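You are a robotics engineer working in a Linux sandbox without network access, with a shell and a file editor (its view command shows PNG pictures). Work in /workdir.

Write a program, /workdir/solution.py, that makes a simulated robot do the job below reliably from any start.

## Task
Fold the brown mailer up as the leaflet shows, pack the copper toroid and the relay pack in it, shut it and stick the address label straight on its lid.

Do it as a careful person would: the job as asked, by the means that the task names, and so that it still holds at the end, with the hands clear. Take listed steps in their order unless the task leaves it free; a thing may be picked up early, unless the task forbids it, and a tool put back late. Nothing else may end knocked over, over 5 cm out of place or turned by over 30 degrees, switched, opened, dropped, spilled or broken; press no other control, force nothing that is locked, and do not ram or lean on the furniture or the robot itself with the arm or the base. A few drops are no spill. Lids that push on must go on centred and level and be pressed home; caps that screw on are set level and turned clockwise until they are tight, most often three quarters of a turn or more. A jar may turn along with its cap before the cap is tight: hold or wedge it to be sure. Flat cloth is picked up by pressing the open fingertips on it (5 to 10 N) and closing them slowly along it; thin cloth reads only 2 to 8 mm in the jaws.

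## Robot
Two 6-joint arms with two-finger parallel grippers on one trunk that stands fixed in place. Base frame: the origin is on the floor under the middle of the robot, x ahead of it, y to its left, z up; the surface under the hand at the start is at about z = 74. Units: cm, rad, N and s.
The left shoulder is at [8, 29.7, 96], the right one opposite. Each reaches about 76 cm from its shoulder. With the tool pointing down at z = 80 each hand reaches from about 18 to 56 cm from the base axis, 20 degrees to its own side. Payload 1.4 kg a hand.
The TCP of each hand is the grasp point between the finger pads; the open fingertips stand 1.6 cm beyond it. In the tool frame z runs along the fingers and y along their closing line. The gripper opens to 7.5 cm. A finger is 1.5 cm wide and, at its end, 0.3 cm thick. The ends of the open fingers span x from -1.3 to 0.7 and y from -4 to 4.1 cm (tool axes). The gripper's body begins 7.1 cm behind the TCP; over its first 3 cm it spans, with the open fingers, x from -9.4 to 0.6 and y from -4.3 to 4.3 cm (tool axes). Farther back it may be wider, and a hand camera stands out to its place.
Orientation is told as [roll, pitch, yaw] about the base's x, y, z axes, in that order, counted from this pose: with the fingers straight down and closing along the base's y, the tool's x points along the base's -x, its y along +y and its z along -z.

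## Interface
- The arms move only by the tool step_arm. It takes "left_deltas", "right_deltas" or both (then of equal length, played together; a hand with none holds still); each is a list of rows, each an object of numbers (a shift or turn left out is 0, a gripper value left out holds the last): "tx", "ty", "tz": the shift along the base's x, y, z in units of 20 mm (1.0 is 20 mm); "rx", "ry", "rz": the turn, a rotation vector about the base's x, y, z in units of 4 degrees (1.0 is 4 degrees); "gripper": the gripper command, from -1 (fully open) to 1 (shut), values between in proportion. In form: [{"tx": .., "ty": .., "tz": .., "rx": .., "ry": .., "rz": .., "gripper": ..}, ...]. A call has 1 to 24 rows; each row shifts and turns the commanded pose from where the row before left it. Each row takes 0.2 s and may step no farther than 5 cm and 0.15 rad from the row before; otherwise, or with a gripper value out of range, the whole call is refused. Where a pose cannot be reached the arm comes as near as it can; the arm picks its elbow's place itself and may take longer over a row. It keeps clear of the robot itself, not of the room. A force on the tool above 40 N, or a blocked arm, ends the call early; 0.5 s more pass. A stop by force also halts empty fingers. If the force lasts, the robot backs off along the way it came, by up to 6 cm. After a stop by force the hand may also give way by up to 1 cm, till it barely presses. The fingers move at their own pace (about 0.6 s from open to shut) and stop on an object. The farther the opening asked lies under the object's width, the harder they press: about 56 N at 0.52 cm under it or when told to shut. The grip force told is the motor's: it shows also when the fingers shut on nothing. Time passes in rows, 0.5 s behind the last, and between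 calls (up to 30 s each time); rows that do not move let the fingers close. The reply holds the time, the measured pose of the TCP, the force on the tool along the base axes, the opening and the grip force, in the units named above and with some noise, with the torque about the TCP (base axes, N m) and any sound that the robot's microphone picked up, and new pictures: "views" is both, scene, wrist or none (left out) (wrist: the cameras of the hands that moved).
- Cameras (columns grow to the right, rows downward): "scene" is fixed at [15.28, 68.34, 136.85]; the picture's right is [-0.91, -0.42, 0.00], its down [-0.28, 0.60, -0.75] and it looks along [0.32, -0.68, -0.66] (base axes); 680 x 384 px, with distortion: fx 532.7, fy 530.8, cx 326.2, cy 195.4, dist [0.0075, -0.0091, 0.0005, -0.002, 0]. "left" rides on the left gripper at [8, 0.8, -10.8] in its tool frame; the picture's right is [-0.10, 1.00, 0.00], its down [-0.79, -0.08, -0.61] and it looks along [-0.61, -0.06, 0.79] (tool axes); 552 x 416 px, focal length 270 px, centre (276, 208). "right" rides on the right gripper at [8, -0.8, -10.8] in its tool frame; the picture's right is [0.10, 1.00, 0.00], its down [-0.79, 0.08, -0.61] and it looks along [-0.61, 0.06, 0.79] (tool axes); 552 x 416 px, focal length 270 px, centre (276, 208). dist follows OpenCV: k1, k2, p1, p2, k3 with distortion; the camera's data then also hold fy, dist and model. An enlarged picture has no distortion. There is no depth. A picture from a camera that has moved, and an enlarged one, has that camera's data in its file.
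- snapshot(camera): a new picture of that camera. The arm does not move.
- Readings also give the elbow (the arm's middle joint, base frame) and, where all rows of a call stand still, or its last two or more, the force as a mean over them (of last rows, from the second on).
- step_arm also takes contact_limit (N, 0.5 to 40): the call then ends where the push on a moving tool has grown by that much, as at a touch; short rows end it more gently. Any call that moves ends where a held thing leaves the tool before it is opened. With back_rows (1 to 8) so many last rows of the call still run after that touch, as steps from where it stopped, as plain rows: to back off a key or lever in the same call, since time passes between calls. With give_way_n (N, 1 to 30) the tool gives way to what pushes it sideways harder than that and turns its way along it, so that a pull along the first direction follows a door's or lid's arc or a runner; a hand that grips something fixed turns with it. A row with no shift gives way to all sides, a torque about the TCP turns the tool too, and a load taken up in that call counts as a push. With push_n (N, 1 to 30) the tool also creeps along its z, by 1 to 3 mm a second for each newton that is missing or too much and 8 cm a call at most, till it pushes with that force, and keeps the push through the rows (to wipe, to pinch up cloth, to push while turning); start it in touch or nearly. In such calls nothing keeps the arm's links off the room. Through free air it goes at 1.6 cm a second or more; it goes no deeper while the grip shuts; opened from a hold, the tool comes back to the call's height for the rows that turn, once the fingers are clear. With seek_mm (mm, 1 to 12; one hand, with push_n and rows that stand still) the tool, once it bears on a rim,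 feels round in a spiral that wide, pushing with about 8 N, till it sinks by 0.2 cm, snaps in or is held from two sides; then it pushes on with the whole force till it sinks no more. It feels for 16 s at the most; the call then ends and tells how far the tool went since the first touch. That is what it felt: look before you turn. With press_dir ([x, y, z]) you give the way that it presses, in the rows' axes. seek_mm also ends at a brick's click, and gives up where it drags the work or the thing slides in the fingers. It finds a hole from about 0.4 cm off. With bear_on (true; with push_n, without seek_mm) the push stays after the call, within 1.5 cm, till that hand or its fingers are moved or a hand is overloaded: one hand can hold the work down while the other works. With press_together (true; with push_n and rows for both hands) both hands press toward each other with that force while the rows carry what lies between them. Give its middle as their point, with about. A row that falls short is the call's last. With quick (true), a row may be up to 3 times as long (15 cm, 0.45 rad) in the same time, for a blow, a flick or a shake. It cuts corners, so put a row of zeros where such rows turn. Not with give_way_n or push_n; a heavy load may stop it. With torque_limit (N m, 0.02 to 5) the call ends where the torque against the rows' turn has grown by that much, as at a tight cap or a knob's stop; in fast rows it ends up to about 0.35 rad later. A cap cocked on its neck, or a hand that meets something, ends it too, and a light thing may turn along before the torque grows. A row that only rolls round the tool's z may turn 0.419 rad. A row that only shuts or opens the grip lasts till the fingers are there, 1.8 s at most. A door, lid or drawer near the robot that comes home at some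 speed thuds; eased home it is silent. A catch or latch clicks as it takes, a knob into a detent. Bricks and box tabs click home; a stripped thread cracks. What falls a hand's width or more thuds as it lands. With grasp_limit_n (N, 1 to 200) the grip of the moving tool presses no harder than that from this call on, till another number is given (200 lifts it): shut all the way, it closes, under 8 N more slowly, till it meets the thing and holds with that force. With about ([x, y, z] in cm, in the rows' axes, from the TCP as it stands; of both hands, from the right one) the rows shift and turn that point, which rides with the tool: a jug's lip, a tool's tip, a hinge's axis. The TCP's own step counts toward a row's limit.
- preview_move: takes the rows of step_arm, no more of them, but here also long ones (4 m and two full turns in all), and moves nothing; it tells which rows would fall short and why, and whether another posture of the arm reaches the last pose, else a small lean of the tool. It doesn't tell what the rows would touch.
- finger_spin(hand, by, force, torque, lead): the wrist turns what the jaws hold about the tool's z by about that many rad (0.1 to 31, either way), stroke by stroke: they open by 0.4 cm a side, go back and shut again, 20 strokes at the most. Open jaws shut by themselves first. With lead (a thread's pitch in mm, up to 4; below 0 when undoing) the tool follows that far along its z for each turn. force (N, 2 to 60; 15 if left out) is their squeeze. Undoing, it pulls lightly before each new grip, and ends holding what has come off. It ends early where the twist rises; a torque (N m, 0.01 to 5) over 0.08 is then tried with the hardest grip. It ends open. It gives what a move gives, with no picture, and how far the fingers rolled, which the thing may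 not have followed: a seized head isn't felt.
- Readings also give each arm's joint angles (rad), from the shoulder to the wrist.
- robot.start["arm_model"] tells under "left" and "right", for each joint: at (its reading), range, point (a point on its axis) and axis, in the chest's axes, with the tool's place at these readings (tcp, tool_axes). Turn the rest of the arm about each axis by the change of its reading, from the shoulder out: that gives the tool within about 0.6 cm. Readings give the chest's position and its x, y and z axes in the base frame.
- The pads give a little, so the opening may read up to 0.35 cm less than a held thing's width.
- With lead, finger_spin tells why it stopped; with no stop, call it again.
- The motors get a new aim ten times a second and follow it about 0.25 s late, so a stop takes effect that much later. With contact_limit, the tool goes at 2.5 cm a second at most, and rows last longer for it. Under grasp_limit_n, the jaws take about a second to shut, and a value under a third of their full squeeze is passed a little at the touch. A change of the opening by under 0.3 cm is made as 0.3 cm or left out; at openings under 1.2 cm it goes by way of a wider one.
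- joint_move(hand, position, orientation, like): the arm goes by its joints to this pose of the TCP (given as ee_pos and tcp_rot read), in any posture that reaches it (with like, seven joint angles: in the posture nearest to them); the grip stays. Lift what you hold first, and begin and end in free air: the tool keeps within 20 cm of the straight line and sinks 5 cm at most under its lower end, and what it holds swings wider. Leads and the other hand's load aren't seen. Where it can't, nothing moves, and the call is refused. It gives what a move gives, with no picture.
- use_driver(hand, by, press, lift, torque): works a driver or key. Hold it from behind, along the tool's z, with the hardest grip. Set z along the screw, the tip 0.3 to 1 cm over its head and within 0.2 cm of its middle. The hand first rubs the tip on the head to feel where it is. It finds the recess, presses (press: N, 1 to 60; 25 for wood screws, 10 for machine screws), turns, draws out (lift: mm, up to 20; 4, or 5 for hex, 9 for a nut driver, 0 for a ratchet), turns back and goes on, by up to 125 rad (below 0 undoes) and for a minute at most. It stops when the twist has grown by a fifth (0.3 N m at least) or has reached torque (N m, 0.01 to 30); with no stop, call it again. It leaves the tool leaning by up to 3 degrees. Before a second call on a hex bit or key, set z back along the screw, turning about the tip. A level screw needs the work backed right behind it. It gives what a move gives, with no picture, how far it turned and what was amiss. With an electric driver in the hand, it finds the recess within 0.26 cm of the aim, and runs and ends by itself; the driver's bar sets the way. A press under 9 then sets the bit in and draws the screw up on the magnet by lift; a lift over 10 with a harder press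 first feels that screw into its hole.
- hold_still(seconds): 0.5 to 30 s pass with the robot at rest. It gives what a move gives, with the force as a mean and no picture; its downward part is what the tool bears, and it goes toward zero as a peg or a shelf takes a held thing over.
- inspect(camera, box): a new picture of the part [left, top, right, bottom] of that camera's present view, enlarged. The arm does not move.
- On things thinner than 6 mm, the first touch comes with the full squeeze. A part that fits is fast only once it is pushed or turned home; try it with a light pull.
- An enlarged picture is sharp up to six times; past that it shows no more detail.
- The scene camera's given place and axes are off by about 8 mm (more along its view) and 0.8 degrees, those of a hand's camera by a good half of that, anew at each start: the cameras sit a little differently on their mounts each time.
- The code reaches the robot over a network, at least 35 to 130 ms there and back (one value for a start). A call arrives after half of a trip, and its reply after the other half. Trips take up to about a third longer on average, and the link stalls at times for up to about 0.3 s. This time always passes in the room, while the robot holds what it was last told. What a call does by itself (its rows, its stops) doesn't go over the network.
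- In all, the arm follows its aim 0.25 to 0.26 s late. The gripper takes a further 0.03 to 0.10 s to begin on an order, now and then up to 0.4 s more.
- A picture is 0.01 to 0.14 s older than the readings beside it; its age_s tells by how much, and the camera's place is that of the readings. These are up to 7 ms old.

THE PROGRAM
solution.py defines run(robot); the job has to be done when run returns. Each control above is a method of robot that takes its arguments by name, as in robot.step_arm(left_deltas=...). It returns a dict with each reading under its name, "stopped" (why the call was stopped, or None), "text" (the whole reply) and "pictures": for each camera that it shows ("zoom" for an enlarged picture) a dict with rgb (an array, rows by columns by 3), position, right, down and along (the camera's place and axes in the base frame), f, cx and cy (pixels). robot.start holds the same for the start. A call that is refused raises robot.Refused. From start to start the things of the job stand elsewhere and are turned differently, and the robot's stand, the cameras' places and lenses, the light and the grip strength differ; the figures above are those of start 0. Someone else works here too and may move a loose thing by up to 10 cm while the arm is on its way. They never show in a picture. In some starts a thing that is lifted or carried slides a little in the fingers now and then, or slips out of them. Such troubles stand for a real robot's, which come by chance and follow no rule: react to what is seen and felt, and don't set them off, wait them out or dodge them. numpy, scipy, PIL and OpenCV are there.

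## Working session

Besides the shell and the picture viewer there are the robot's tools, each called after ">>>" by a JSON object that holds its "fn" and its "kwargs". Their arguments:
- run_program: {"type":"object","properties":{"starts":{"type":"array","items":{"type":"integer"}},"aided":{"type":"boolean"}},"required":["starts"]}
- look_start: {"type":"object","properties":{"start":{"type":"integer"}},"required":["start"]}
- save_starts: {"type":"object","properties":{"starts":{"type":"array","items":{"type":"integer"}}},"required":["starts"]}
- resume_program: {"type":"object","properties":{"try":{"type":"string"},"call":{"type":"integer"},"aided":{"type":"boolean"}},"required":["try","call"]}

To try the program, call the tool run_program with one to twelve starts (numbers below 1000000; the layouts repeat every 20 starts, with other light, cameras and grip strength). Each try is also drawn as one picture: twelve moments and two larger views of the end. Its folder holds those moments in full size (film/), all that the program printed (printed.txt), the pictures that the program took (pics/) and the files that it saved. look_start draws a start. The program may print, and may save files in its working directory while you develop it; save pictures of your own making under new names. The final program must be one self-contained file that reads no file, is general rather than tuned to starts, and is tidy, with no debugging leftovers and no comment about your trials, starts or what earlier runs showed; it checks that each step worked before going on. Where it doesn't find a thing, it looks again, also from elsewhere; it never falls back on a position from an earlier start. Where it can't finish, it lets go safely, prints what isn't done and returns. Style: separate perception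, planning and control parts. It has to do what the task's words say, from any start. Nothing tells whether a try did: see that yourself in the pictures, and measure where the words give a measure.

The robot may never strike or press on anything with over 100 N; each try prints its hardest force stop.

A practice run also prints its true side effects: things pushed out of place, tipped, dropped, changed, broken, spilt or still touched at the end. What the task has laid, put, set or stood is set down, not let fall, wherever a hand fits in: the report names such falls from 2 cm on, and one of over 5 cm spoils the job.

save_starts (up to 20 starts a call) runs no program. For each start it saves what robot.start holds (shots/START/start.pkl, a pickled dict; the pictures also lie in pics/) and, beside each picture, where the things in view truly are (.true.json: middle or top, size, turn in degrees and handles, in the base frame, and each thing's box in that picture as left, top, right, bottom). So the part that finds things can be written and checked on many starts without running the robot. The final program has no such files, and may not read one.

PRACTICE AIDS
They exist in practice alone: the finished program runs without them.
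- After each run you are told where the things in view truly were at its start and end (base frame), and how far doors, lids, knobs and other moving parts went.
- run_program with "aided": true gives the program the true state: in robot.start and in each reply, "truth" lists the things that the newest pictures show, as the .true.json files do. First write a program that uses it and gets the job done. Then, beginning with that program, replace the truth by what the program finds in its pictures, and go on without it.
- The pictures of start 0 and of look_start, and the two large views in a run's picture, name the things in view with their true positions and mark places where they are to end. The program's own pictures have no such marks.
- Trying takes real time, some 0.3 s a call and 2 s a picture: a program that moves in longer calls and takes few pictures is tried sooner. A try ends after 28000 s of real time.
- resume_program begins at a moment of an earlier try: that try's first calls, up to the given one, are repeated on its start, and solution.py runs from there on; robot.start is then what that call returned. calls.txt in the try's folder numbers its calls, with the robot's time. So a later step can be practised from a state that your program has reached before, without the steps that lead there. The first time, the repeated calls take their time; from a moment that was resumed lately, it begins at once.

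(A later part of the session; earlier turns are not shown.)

```bash
cd /workdir; ls; wc -l src/*.py exp/dev.py exp/skills.py
```

```text
an1.py
an10.py
an11.py
an12.py
an13.py
an14.py
an2.py
an3.py
an4.py
an5.py
an6.py
an7.py
an8.py
an9.py
build.py
calfit.py
calmodel.py
coll.pkl
collx.npy
exp
geo0.py
kp.py
last.sh
lay.py
mont.py
old
pics
reach.py
rect.py
runs
shots
solution.py
src
start0
v
  165 src/00_head.py
   86 src/10_mailer.py
  272 src/20_belief.py
  134 src/30_reach.py
   79 src/32_routes.py
  215 src/35_strokes.py
  145 src/36_pushes.py
  200 src/40_control.py
  264 src/50_folding.py
   73 exp/dev.py
   36 exp/skills.py
 1669 total
```

```bash
cd /workdir; cat src/00_head.py src/10_mailer.py
```

```text
"""Folds a roll-end mailer, packs it, shuts it and labels it. Units: cm, rad, N, s."""
import math
import re

import cv2
import numpy as np
from scipy.optimize import least_squares
from scipy.spatial import cKDTree
from scipy.spatial.transform import Rotation

# ---------------------------------------------------------------- geometry

X, Y, Z = np.eye(3)
TOOL_DOWN = np.diag([-1.0, 1.0, -1.0])
TABLE_Z = 74.0
TIP = 1.6  # the fingertips stand this far beyond the TCP
HANDS = ("left", "right")
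OTHER = {"left": "right", "right": "left"}
rad, deg = np.radians, np.degrees


class Trouble(Exception):
    """A step did not work out."""


def vec(*values):
    return np.array(values, float)


def unit(v):
    v = np.asarray(v, float)
    return v / np.linalg.norm(v)


def rot(rotvec):
    """Rotation matrix of a rotation vector."""
    return cv2.Rodrigues(np.asarray(rotvec, float))[0]


def rotvec(matrix):
    return Rotation.from_matrix(matrix).as_rotvec()


def pose(position=(0, 0, 0), rotation=np.eye(3)):
    """Homogeneous transform."""
    t = np.eye(4)
    t[:3, :3] = rotation
    t[:3, 3] = position
    return t


def inv(t):
    return pose(-t[:3, :3].T @ t[:3, 3], t[:3, :3].T)


def apply(t, points):
    return np.asarray(points, float) @ t[:3, :3].T + t[:3, 3]


def turn_about(point, turn):
    """Transform that turns by a rotation vector about a point."""
    r = rot(turn)
    return pose(point - r @ point, r)


def blend(a, b, share):
    """The pose that lies a share of the way from a to b."""
    turn = rotvec(b[:3, :3] @ a[:3, :3].T)
    return pose(a[:3, 3] + share * (b[:3, 3] - a[:3, 3]), rot(share * turn) @ a[:3, :3])


def gap(a, b):
    """Distance and angle between two poses."""
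    return np.linalg.norm(a[:3, 3] - b[:3, 3]), np.linalg.norm(rotvec(a[:3, :3] @ b[:3, :3].T))


def wrap(angle):
    return (angle + math.pi) % (2 * math.pi) - math.pi


def inside_polygon(polygon, points):
    a, b = polygon[:, :2], np.roll(polygon[:, :2], -1, 0)
    x, y = points[:, :1], points[:, 1:2]
    crossing = (b[:, 0] - a[:, 0]) * (y - a[:, 1]) / (b[:, 1] - a[:, 1] + 1e-12) + a[:, 0]
    return np.sum(((a[:, 1] > y) != (b[:, 1] > y)) & (x < crossing), 1) % 2 == 1


def aimed(up, camera):
    """Tool axes with the wrist toward `up` from the fingertips and the camera's side toward `camera`."""
    along = -unit(up)
    side = unit(camera - along * (camera @ along))
    return np.c_[side, np.cross(along, side), along]


def placed(axes, point, own):
    """The tool pose with these axes that puts a point of the tool frame on a given point."""
    return pose(point - axes @ np.asarray(own, float), axes)


def heading(angle):
    return vec(math.cos(angle), math.sin(angle), 0)


def read_pose(reply, hand):
    angles = Rotation.from_euler("xyz", reply[hand + "_tcp_rot"])
    return pose(reply[hand + "_ee_pos"], angles.as_matrix() @ TOOL_DOWN)


class Kinematics:
    """Forward and inverse kinematics of one arm, in the base frame."""

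    JOINTS = [0, 1, 3, 4, 5, 6]
    STIFFNESS = vec(80, 80, 80, 10, 10, 10) * 100  # N cm / rad
    FLEX = 0.14  # share of a joint's give that its reading does not show
    LONGEST_LEAD = 9.5  # with its command farther off, an arm counts as blocked

    def __init__(self, start, hand):
        model = start["arm_model"][hand]
        chest = pose(start["chest position"], np.array(start["chest axes"]).T)
        pick = lambda key: np.array(model[key], float)[self.JOINTS]
        self.hand = hand
        self.rest = pick("at")
        self.limits = pick("range")
        self.points = apply(chest, pick("point"))
        self.axes = np.array([unit(chest[:3, :3] @ a) for a in pick("axis")])
        tool = Rotation.from_matrix(np.array(model["tool_axes"]).T).as_matrix()
        self.tool = chest @ pose(model["tcp"], tool)

    def angles(self, reply):
        return np.array(reply[self.hand + "_joint angles"])[self.JOINTS]

    def chain(self, q):
        """Tool pose, and a point and the axis of each joint."""
        t, points, axes = np.eye(4), [], []
        for point, axis, turn in zip(self.points, self.axes, q - self.rest):
            points.append(apply(t, point))
            axes.append(t[:3, :3] @ axis)
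            t = t @ turn_about(point, axis * turn)
        return t @ self.tool, np.array(points), np.array(axes)

    def jacobian(self, q):
        tool, points, axes = self.chain(q)
        return tool, np.vstack([np.cross(axes, tool[:3, 3] - points).T, axes.T])

    def solve(self, target, seed, steps=30):
        """Joint angles nearest to the target within the limits, and the miss in cm."""
        q = np.array(seed, float)
        weight = vec(1, 1, 1, 15, 15, 15)
        for _ in range(steps):
            tool, jac = self.jacobian(q)
            miss = weight * np.r_[target[:3, 3] - tool[:3, 3], rotvec(target[:3, :3] @ tool[:3, :3].T)]
            if np.linalg.norm(miss) < 0.01:
                break
            jac = jac * weight[:, None]
            step = np.linalg.solve(jac.T @ jac + 0.5 * np.eye(6), jac.T @ miss)
            step *= min(1.0, 0.5 / np.abs(step).max())
            q = np.clip(q + step, *self.limits.T)
        return q, np.linalg.norm(miss)

    def lead(self, q, force, at=(0, 0, TIP)):
        """How far the soft joints' commands must lie beyond q for the fingertips to push with a force."""
        tool, points, axes = self.chain(q)
        levers = np.cross(axes, apply(tool, at) - points)
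        lead = levers @ force / self.STIFFNESS * (1 + self.FLEX)
        return lead * min(1.0, self.LONGEST_LEAD / (np.linalg.norm(lead @ levers) + 1e-9))
# ---------------------------------------------------------------- the mailer's shape
# Its frame: origin under the middle of the base, x to the right, y to the back, z up.

CARD = 0.15
HALF_LENGTH, HALF_WIDTH, HEIGHT = 8.83, 4.55, 5.62
SIDES = {"left": -1, "right": 1}


def _mirrored(half):
    return half + [(-u, v) for u, v in reversed(half)]


def _panels():
    """name: (parent, point on the hinge, hinge axis, outline when flat)."""
    notch = [(1.1 * math.cos(a), -10.2 + 1.1 * math.sin(a)) for a in rad([0, 25, 50, 77])]
    tuck = [(5.07 + 2.2 * math.cos(a), 21.82 + 2.2 * math.sin(a)) for a in rad([0, 22.5, 45, 67.5, 90])]
    panels = {
        "base": (None, (0, 0), X, _mirrored([(8.83, -4.55), (8.83, 4.55)])),
        "front": ("base", (0, -4.55), -X, _mirrored(notch[::-1] + [(8.6, -10.2), (8.6, -4.55)])),
        "back": ("base", (0, 4.55), X, _mirrored([(8.6, 4.55), (8.6, 10.17)])),
        "lid": ("back", (0, 10.17), X, _mirrored([(7.8, 10.17), (7.8, 18.98)])),
        "tuck": ("lid", (0, 18.88), X, _mirrored([(7.27, 18.88)] + tuck)),
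    }
    ear = [(8.5, 4.9), (12.25, 4.9), (12.66, 5.3), (12.66, 8.39), (10.2, 9.85), (8.5, 9.97)]
    wing = [(7.7, 10.45), (8.6, 10.6), (9.6, 11.08), (10.64, 11.92), (11.6, 13.0), (12.44, 14.2), (12.44, 16.62),
            (7.7, 18.42)]
    for side, s in SIDES.items():
        def add(name, parent, outline, hinge):
            points = [(s * u, v) for u, v in outline]
            panels[side + " " + name] = (parent, (s * hinge, 0), -s * Y, points[::s])
        add("outer", "base", [(8.83, -4.72), (14.52, -4.72), (14.52, 4.72), (8.83, 4.72)], 8.83)
        add("top", side + " outer", [(14.44, -4.3), (15.11, -4.3), (15.11, 4.3), (14.44, 4.3)], 14.44)
        add("inner", side + " top", [(15.11, -4.28), (20.58, -4.02), (20.58, 4.02), (15.11, 4.28)], 15.11)
        add("back ear", "back", ear, 8.5)
        add("front ear", "front", [(u, -v) for u, v in reversed(ear)], 8.5)
        add("wing", "lid", wing, 7.7)
    return {name: (parent, vec(*hinge, CARD / 2), axis, np.array([(u, v, CARD / 2) for u, v in outline]))
            for name, (parent, hinge, axis, outline) in panels.items()}


PANELS = _panels()
PANEL_NAMES = list(PANELS)
HINGES = PANEL_NAMES[1:]


def panel_poses(angles):
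    """For each panel, the transform from the flat blank to its place at these hinge angles."""
    poses = {"base": np.eye(4)}
    for name in HINGES:
        parent, point, axis, _ = PANELS[name]
        angle = angles.get(name, 0.0)
        poses[name] = poses[parent] @ turn_about(point, axis * angle) if angle else poses[parent]
    return poses


def family(name):
    """A panel and all that hang on it."""
    return [name] + [member for child in HINGES if PANELS[child][0] == name for member in family(child)]


def _scatter(outline, spacing=0.8):
    edge = [a + (b - a) * share for a, b in zip(outline, np.roll(outline, -1, 0))
            for share in np.arange(0, 1, spacing / np.linalg.norm(b - a))]
    low, high = outline.min(0), outline.max(0)
    grid = np.array([(u, v, low[2]) for u in np.arange(low[0], high[0], spacing) for v in np.arange(low[1], high[1], spacing)])
    return np.vstack([edge, grid[inside_polygon(outline, grid)]])


PANEL_POINTS = {name: _scatter(panel[3]) for name, panel in PANELS.items()}


def mailer_points(angles, names=PANEL_NAMES):
    """Points all over the named panels at these hinge angles."""
    poses = panel_poses(angles)
    return np.vstack([apply(poses[name], PANEL_POINTS[name]) for name in names])


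def lies_flat(spot, angles):
    """Whether this spot of the blank still lies on the table."""
    poses, point = panel_poses(angles), vec(*spot, CARD / 2)[None]
    return any(inside_polygon(PANELS[name][3], point)[0] and apply(poses[name], point)[0, 2] < 0.6 for name in PANELS)


def slope(angles, name):
    """How far a panel has turned from the table."""
    return 0.0 if name == "base" else angles[name] + slope(angles, PANELS[name][0])
```

```bash
cd /workdir; cat src/20_belief.py src/30_reach.py
```

```text
# ---------------------------------------------------------------- perception: cameras and estimation


class Picture:
    """An undistorted picture with its pinhole model and the pose that the robot reads for it."""

    def __init__(self, data, source):
        self.source = source
        self.f, self.centre = data["f"], vec(data["cx"] - 0.5, data["cy"] - 0.5)
        self.rgb = np.ascontiguousarray(data["rgb"])
        if np.any(data.get("dist", 0)):
            matrix = lambda fy: np.array([[self.f, 0, self.centre[0]], [0, fy, self.centre[1]], [0, 0, 1]])
            self.rgb = cv2.undistort(self.rgb, matrix(data["fy"]), np.array(data["dist"]), None, matrix(self.f))
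        axes = np.array([data["right"], data["down"], data["along"]]).T
        self.read = pose(data["position"], Rotation.from_matrix(axes).as_matrix())
        self.pose = self.read
        self.size = vec(*self.rgb.shape[1::-1])
        self.smooth = cv2.GaussianBlur(self.rgb.astype(np.float32), (0, 0), 0.7) + 4
        self.warmth = 1 - self.smooth[..., 2] / self.smooth[..., 0]

    def project(self, points):
        local = apply(inv(self.pose), points)
        return local[..., :2] / np.maximum(local[..., 2:], 1e-3) * self.f + self.centre

    def rays(self, pixels):
        flat = (np.asarray(pixels, float) - self.centre) / self.f
        return np.concatenate([flat, np.ones_like(flat[..., :1])], -1) @ self.pose[:3, :3].T

    def on_level(self, pixels, height):
        """Where the rays of these pixels meet a level plane."""
        rays = self.rays(pixels)
        return self.pose[:3, 3] + rays * (height - self.pose[2, 3]) / rays[..., 2:]

    def gradients(self, points, normals):
        """How the pixel of each point moves along its normal as the point moves in the room."""
        local = apply(inv(self.pose), points)
        along = -np.sum(normals * local[:, :2], 1) / local[:, 2]
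        return (np.c_[normals, along] * self.f / local[:, 2:]) @ self.pose[:3, :3].T


def sample(image, pixels, border=0.0):
    pixels = pixels.astype(np.float32)
    return cv2.remap(image, pixels[..., 0], pixels[..., 1], cv2.INTER_LINEAR, borderValue=[border] * 3)


def twisted(t, twist):
    """A pose shifted, and turned about its own origin, along the base's axes."""
    return pose(t[:3, 3] + twist[:3], rot(twist[3:]) @ t[:3, :3])


def gravity_torques(tool, points, axes):
    """Rough torque (N m) that the links' weight puts on each joint."""
    centres = [points[0], (points[1] + points[2]) / 2, (points[2] + points[3]) / 2, points[4], points[5],
               apply(tool, [-4.4, 0, -10])]
    weights = vec(0, 1.4, 1.0, 0.45, 0.4, 0.7) * 0.0981
    return vec(*[np.cross(weights[j:] @ (np.array(centres[j:]) - points[j]), -Z) @ axes[j] for j in range(6)])


def error_basis(kinematics, q, drive):
    """Twists of the true tool against the read one, a column for each unknown of unit variance:
    joint offsets, the tool's seat, sag, play (drive: each joint's last direction) and the arm's footing."""
    tool, points, axes = kinematics.chain(q)
    joints = np.vstack([np.cross(axes, tool[:3, 3] - points).T, axes.T]) * rad(1)
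    seat = np.kron(np.diag([0.4, rad(1.5)]), tool[:3, :3])
    sag = joints * gravity_torques(tool, points, axes) * vec(0, 0.1, 0.1, 1, 1, 0)
    shift = np.eye(6, 3) * 0.3
    lean = np.vstack([np.cross(np.eye(3), tool[:3, 3] - points[0]).T, np.eye(3)]) * rad(0.6)
    return np.hstack([joints * 1.5, seat, sag[:, 1:5], joints * drive * 0.15, shift, lean])


class Belief:
    """Gaussian estimate of both arms' errors, the scene camera's error and the mailer's state."""

    SIZES = {"left": 28, "right": 28, "left jitter": 6, "right jitter": 6, "scene": 6, "box": 6,
             "hinges": len(HINGES)}
    JITTER = np.r_[[0.06] * 3, [rad(0.17)] * 3]

    def __init__(self):
        ends = np.cumsum(list(self.SIZES.values()))
        self.part = {name: np.arange(end - size, end) for (name, size), end in zip(self.SIZES.items(), ends)}
        self.mean = np.zeros(ends[-1])
        self.cov = np.eye(ends[-1])
        self.reset("scene", 0, np.r_[[0.9] * 3, [rad(0.8)] * 3])
        for hand in HANDS:
            self.hand_moved(hand)

    def reset(self, part, mean, sigma):
        index = self.part[part] if isinstance(part, str) else np.atleast_1d(part)
        self.mean[index] = mean
        self.cov[index, :] = self.cov[:, index] = 0
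        self.cov[index, index] = np.square(sigma)

    def loosen(self, part, sigma):
        index = self.part[part] if isinstance(part, str) else np.atleast_1d(part)
        self.cov[index, index] += np.square(sigma)

    def hand_moved(self, hand):
        self.reset(hand + " jitter", 0, self.JITTER)

    def hinge(self, name):
        return self.part["hinges"][HINGES.index(name)]

    def set_flat(self, position, yaw, sigma):
        self.reset("box", np.r_[position[:2], TABLE_Z, 0, 0, yaw], [sigma, sigma, 0.02, 1e-3, 1e-3, sigma / 15])
        self.reset("hinges", 0, 2e-3)

    def expect(self, name, angle, sigma):
        self.reset(self.hinge(name), rad(angle), rad(sigma))

    @property
    def box(self):
        state = self.mean[self.part["box"]]
        return pose(state[:3], rot(np.r_[state[3:5], 0]) @ rot(Z * state[5]))

    @property
    def angles(self):
        return dict(zip(HINGES, self.mean[self.part["hinges"]]))

    def arm_error(self, hand, basis):
        return basis @ self.mean[self.part[hand]] + self.mean[self.part[hand + " jitter"]]

    def place_camera(self, picture):
        """Sets the picture's true pose; returns its twist's Jacobian and the point that it turns about."""
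        jacobian = np.zeros((6, len(self.mean)))
        if picture.source == "scene":
            picture.pose = twisted(picture.read, self.mean[self.part["scene"]])
            jacobian[:, self.part["scene"]] = np.eye(6)
            return jacobian, picture.pose[:3, 3]
        tool = twisted(picture.tool, self.arm_error(picture.source, picture.basis))
        picture.pose = tool @ picture.mount
        jacobian[:, self.part[picture.source]] = picture.basis
        jacobian[:, self.part[picture.source + " jitter"]] = np.eye(6)
        return jacobian, tool[:3, 3]

    def copy(self):
        other = Belief()
        other.mean, other.cov = self.mean.copy(), self.cov.copy()
        return other


class Outline:
    """Points along the edges of the mailer's panels."""

    def __init__(self, spacing=0.4):
        points, outward, panel = [], [], []
        for index, (_, _, _, corners) in enumerate(PANELS.values()):
            for a, b in zip(corners, np.roll(corners, -1, 0)):
                count = max(1, int(np.linalg.norm(b - a) / spacing))
                points += [a + (b - a) * (i + 0.5) / count for i in range(count)]
                outward += [np.cross(unit(b - a), Z)] * count
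                panel += [index] * count
        self.points, self.outward, self.panel = np.array(points), np.array(outward), np.array(panel)
        self.carries = np.zeros((len(PANELS), len(HINGES)))
        for index, name in enumerate(PANEL_NAMES):
            while name != "base":
                self.carries[index, HINGES.index(name)] = 1
                name = PANELS[name][0]

    @staticmethod
    def first_hit(poses, eye, targets):
        """Share of the way from the eye to each target at which a panel is met first (inf for none)."""
        nearest = np.full(len(targets), np.inf)
        for t, (_, _, _, corners) in zip(poses, PANELS.values()):
            back = inv(t)
            start, way = apply(back, eye), (targets - eye) @ back[:3, :3].T
            share = (CARD / 2 - start[2]) / np.where(np.abs(way[:, 2]) < 1e-9, 1e-9, way[:, 2])
            hit = (share > 0) & inside_polygon(corners, start + share[:, None] * way)
            nearest = np.where(hit, np.minimum(nearest, share), nearest)
        return nearest

    def placed(self, belief):
        box = belief.box
        local = panel_poses(belief.angles)
        poses = np.array([box @ local[name] for name in PANEL_NAMES])
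        own = poses[self.panel]
        points = np.einsum("nij,nj->ni", own[:, :3, :3], self.points) + own[:, :3, 3]
        return poses, points, np.einsum("nij,nj->ni", own[:, :3, :3], self.outward), own[:, :3, 2]

    def jacobian(self, belief, poses, chosen, points, gradients):
        """Rows for residuals with these gradients, over the mailer's part of the state."""
        rows = np.zeros((len(points), len(belief.mean)))
        rows[:, belief.part["box"]] = np.c_[gradients, np.cross(points - poses[0, :3, 3], gradients)]
        for j, name in enumerate(HINGES):
            _, pivot, axis, _ = PANELS[name]
            t = poses[j + 1]
            lever = np.cross(points - apply(t, pivot), gradients) @ (t[:3, :3] @ axis)
            rows[:, belief.hinge(name)] = lever * self.carries[self.panel[chosen], j]
        return rows


OUTLINE = Outline()


def silhouette_matches(picture, poses, points, outward, faces, reach):
    """Pairs the mailer's silhouette with steps from card to a paler ground in the picture."""
    eye = picture.pose[:3, 3]
    pixels = picture.project(points)
    tangents = picture.project(points + 0.05 * np.cross(faces, outward)) - pixels
    normals = tangents[:, ::-1] * [1, -1] / (np.linalg.norm(tangents, axis=1, keepdims=True) + 1e-9)
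    normals *= np.sign(np.sum(normals * (picture.project(points + 0.05 * outward) - pixels), 1))[:, None]
    chosen = np.flatnonzero(np.all((pixels > 3) & (pixels < picture.size - 4), 1))
    scale = picture.f / np.linalg.norm(points - eye, axis=1)
    for beyond in (0.1, 0.5):
        probes = eye + picture.rays(pixels[chosen] + normals[chosen] * beyond * scale[chosen, None])
        chosen = chosen[np.isinf(Outline.first_hit(poses, eye, probes))]
    if len(chosen) < 3:
        return chosen[:0], np.zeros((0, 2)), np.zeros((0, 2))
    pixels, normals = pixels[chosen], normals[chosen]
    steps = np.arange(-reach - 2, reach + 2.1, 0.5)
    lines = pixels[:, None] + normals[:, None] * steps[None, :, None]
    warmth = sample(picture.warmth, lines, np.nan)
    dark = sample(cv2.dilate((picture.smooth.max(2) < 75).astype(np.float32), np.ones((5, 5))), lines, 1.0) > 0
    drop = np.nan_to_num(warmth[:, :-4] - warmth[:, 4:]) * ~(dark[:, :-4] | dark[:, 4:]) * (warmth[:, 4:] < 0.3)
    steps, rows = steps[2:-2], np.arange(len(chosen))
    best = np.clip(np.argmax(drop * np.exp(-0.5 * (steps / reach) ** 2), 1), 2, len(steps) - 3)
    near = np.maximum(np.stack([drop[rows, best + k] for k in range(-2, 3)], 1), 0)
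    offsets = steps[best] + 0.5 * (near @ np.arange(-2, 3)) / (near.sum(1) + 1e-9)
    good = (drop[rows, best] > 0.07) & ~dark[:, dark.shape[1] // 2]
    return chosen[good], normals[good], (pixels + normals * offsets[:, None])[good]


def fit_mailer(belief, pictures, reaches=(30, 20, 12, 8, 5, 3, 3)):
    """Updates the belief from these pictures; returns the number of edge points that agree."""
    prior, precision = belief.mean.copy(), np.linalg.inv(belief.cov)
    for reach in reaches:
        poses, points, outward, faces = OUTLINE.placed(belief)
        rows, misses = [], []
        for picture in pictures:
            camera, pivot = belief.place_camera(picture)
            chosen, normals, targets = silhouette_matches(picture, poses, points, outward, faces, reach)
            gradients = picture.gradients(points[chosen], normals)
            rows.append(OUTLINE.jacobian(belief, poses, chosen, points[chosen], gradients)
                        - np.c_[gradients, np.cross(points[chosen] - pivot, gradients)] @ camera)
            misses.append(np.sum((targets - picture.project(points[chosen])) * normals, 1))
        rows, misses = np.vstack(rows), np.concatenate(misses)
        step, sigma = np.zeros_like(prior), max(reach / 4, 0.8)
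        for width in (reach / 2, reach / 4, reach / 5, reach / 5):
            weights = 1 / (1 + ((misses - rows @ step) / width) ** 2) / sigma ** 2
            information = precision + rows.T @ (rows * weights[:, None])
            step = np.linalg.solve(information, rows.T @ (weights * misses) + precision @ (prior - belief.mean))
        belief.mean = belief.mean + step
    belief.cov = np.linalg.inv(information)
    for picture in pictures:
        belief.place_camera(picture)
    return int(np.sum(np.abs(misses - rows @ step) < 1))


def find_fingertips(picture, mount):
    """The camera's mount, shifted so that the open fingertips lie where the picture shows them."""
    corners = np.array([[0.55, s * 3.87, TIP - 0.02] for s in (-1, 1)])
    picture.pose = mount
    bright = picture.smooth.max(2)
    found = []
    for pixel in picture.project(corners):
        radius = 0.085 * picture.f
        left, top = np.maximum(pixel - radius, 0).astype(int)
        patch = bright[top:int(pixel[1] + radius), left:int(pixel[0] + radius)]
        level = (np.percentile(patch, 3) + np.percentile(patch, 60)) / 2
        _, labels = cv2.connectedComponents((patch < level).astype(np.uint8))
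        counts = np.bincount(labels[-1])[1:]
        if not counts.any():
            return None
        rows, columns = np.nonzero(labels == 1 + np.argmax(counts))
        end = rows < rows.min() + 0.005 * picture.f
        found.append(vec(left + columns[end].mean(), top + rows.min() - 0.5))

    def misses(shift):
        picture.pose = pose(shift) @ mount
        return np.r_[(picture.project(corners) - found).ravel(), shift]

    fit = least_squares(misses, np.zeros(3))
    return pose(fit.x) @ mount if np.linalg.norm(fit.x) < 1.5 and np.abs(fit.fun[:4]).max() < 0.015 * picture.f else None
# ---------------------------------------------------------------- planning: what the arms can reach

WRIST = vec(-4.4, 0, -16.62)  # where the last two joints' axes meet, in the tool frame


def _between(a, b, count):
    return [np.asarray(a) + (np.asarray(b) - np.asarray(a)) * share for share in np.linspace(0, 1, count)]


def finger_section(back):
    """A finger's extent along the tool's x, and its thickness, so far behind its tip."""
    return -0.55 - 0.87 * back, 0.6, np.interp(back, [0, 2.6, 7], [0.28, 0.65, 2.1])


def _finger_balls():
    balls = []
    for back in (0.3, 1.1, 2.1, 3.3, 4.7, 6.2, 7.7):
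        low, high, thickness = finger_section(back)
        radius = max(thickness / 2, 0.3)
        balls += [(x, thickness / 2, TIP - back, radius)
                  for x in np.linspace(low + radius, high - radius, 2 + int((high - low) / 2.2))]
    return np.vstack([np.array(balls) * [1, side, 1, 1] for side in (-1, 1)])


# Balls that cover a hand with shut fingers (x, y, z in the tool frame, and radius); the fingers' come first.
FINGER_BALLS = len(_finger_balls())
HAND_BALLS = np.vstack(
    [_finger_balls()] + [(x, y, -8.2, 1.0) for x in (-8.6, -5.9, -3.2, -0.4) for y in (-3.5, -1.2, 1.2, 3.5)]
    + [(-4.4, 0, -12.5, 3.3), (*WRIST, 4.0)] + _between((1.5, 0, -11.7, 0.9), (8.7, 0, -11.7, 1.7), 4))
JAW_SIDES = np.sign(HAND_BALLS[:, 1]) * (np.arange(len(HAND_BALLS)) < FINGER_BALLS)


class Postures:
    """Closed-form joint angles of one arm for an array of tool poses, and balls that cover the arm."""

    UPPER, FORE, FORE_SKEW, LINK = 26.4, 25.22, rad(13.76), 7.39

    def __init__(self, kinematics, tools, widths=0.0):
        side = -SIDES[kinematics.hand]
        column, shoulder_z = kinematics.points[0], kinematics.points[1, 2]
        axes, origin = tools[..., :3, :3], tools[..., :3, 3]
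        wrist = origin + axes @ WRIST
        away = (wrist - column) * [1, 1, 0]
        distance = np.linalg.norm(away, axis=-1)
        out = away / distance[..., None]
        across = np.cross(Z, out)
        dot = lambda a, b: np.sum(a * b, -1)
        in_plane = lambda angle: out * np.sin(angle)[..., None] + Z * np.cos(angle)[..., None]
        along = axes[..., 2]
        dip = (np.arctan2(dot(along, out), along[..., 2]) + rad(80)) % rad(360) - rad(80)
        link, knuckle = in_plane(dip), in_plane(dip + rad(90))
        r, z = distance - self.LINK * np.sin(dip) - 2.0, wrist[..., 2] - self.LINK * np.cos(dip) - shoulder_z
        bend = np.arccos(np.clip((r ** 2 + z ** 2 - self.UPPER ** 2 - self.FORE ** 2) / (2 * self.UPPER * self.FORE), -1, 1))
        lift = np.arctan2(r, z) - np.arctan2(self.FORE * np.sin(bend), self.UPPER + self.FORE * np.cos(bend))
        elbow = bend + self.FORE_SKEW
        spin = np.arctan2(-side * dot(axes[..., 0], np.cross(along, knuckle)), dot(axes[..., 0], knuckle))
        self.q = np.stack([-side * np.arctan2(out[..., 1], out[..., 0]), lift, elbow, dip - lift - elbow,
                           np.arccos(np.clip(-side * dot(along, across), -1, 1)), spin], -1)
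        low, high = kinematics.limits.T
        self.margin = np.minimum(np.minimum(self.q - low, high - self.q).min(-1), bend - rad(33))

        fourth, fore = wrist - self.LINK * link, in_plane(lift + bend)
        arm = (_between(fourth - 24 * fore, fourth - 5 * fore, 6) + [fourth - 1.1 * across, fourth + 1.1 * across]
               + _between(fourth + 2 * link - 5.2 * knuckle, wrist - 6.2 * knuckle, 3))
        own = HAND_BALLS[:, :3] + (np.asarray(widths)[..., None] / 2 * JAW_SIDES)[..., None] * Y
        hand = origin[..., None, :] + own @ np.swapaxes(axes, -1, -2)
        self.centres = np.concatenate([hand, np.stack(arm, -2)], -2)
        self.radii = np.r_[HAND_BALLS[:, 3], [3.0] * 6, [4.3] * 2, [3.7] * 3]


def clearance(a, b, radii):
    """Least distance between two sets of balls; leading axes broadcast."""
    apart = np.linalg.norm(a[..., :, None, :] - b[..., None, :, :], axis=-1)
    return (apart - radii[:, None] - radii[None, :]).min((-1, -2))


TIP_CORNERS = np.array([(x, y, TIP) for x in (-0.55, 0.6) for y in (-0.28, 0.28)])
ARM_GAP = 1.5


def tip_corner(axes, direction):
    """The corner of the shut fingertips that lies farthest along a direction."""
    return TIP_CORNERS[np.argmax(TIP_CORNERS @ axes.T @ direction)]


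class Block:
    """An obstacle: a box with a pose and half sizes."""

    def __init__(self, place, half):
        self.place, self.half = place, np.asarray(half, float)

    def distance(self, points):
        beyond = np.abs(apply(inv(self.place), points)) - self.half
        return np.linalg.norm(np.maximum(beyond, 0), axis=-1) + np.minimum(beyond.max(-1), 0)


class Room:
    """What the arms have to keep clear of."""

    BEAM = Block(pose((0, 0, 81)), (16.6, 43, 5.3))

    def __init__(self, kinematics):
        self.kinematics, self.things = kinematics, {}

    def postures(self, hand, tools, widths=0.0):
        return Postures(self.kinematics[hand], np.asarray(tools), widths)

    def commanded(self, hand, steps):
        """The postures that the motors are sent to for these steps, which lie beyond the true ones in a push."""
        arm = self.kinematics[hand]
        angles = self.postures(hand, [step.target for step in steps]).q
        return self.postures(hand, [step.target if step.force is None else arm.chain(q + arm.lead(q, step.force, step.at))[0]
                                    for step, q in zip(steps, angles)], [step.width or 0 for step in steps])

    def body_leeway(self, hand, postures):
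        """For each posture, how far (cm) it stays from the robot's body and from the joints' limits."""
        centres, radii, own = postures.centres, postures.radii, slice(len(HAND_BALLS))
        column = np.linalg.norm((centres[..., own, :] - self.kinematics[hand].points[0])[..., :2], axis=-1)
        return np.minimum.reduce([(self.BEAM.distance(centres) - radii).min(-1), (column - radii[own] - 8).min(-1),
                                  deg(postures.margin) / 5])

    def leeway(self, hand, postures, card=None):
        """The same, with the table, the things on it and these points of card counted in."""
        centres, radii, body = postures.centres, postures.radii, slice(FINGER_BALLS, None)
        gaps = [self.body_leeway(hand, postures), (centres[..., body, 2] - radii[body] - TABLE_Z).min(-1)]
        gaps += [(block.distance(centres) - radii).min(-1) for block in self.things.values()]
        if card is not None and len(card):
            gaps.append((cKDTree(card).query(centres, distance_upper_bound=9)[0] - radii).min(-1))
        return np.minimum.reduce(gaps)

    def allows(self, hand, stroke, card):
        """Whether a hand can go through these steps."""
        postures = self.postures(hand, [step.target for step in stroke], [step.width or 0 for step in stroke])
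        return self.leeway(hand, postures, card).min() > 0.4 and self.body_leeway(hand, self.commanded(hand, stroke)).min() > 0.4
```

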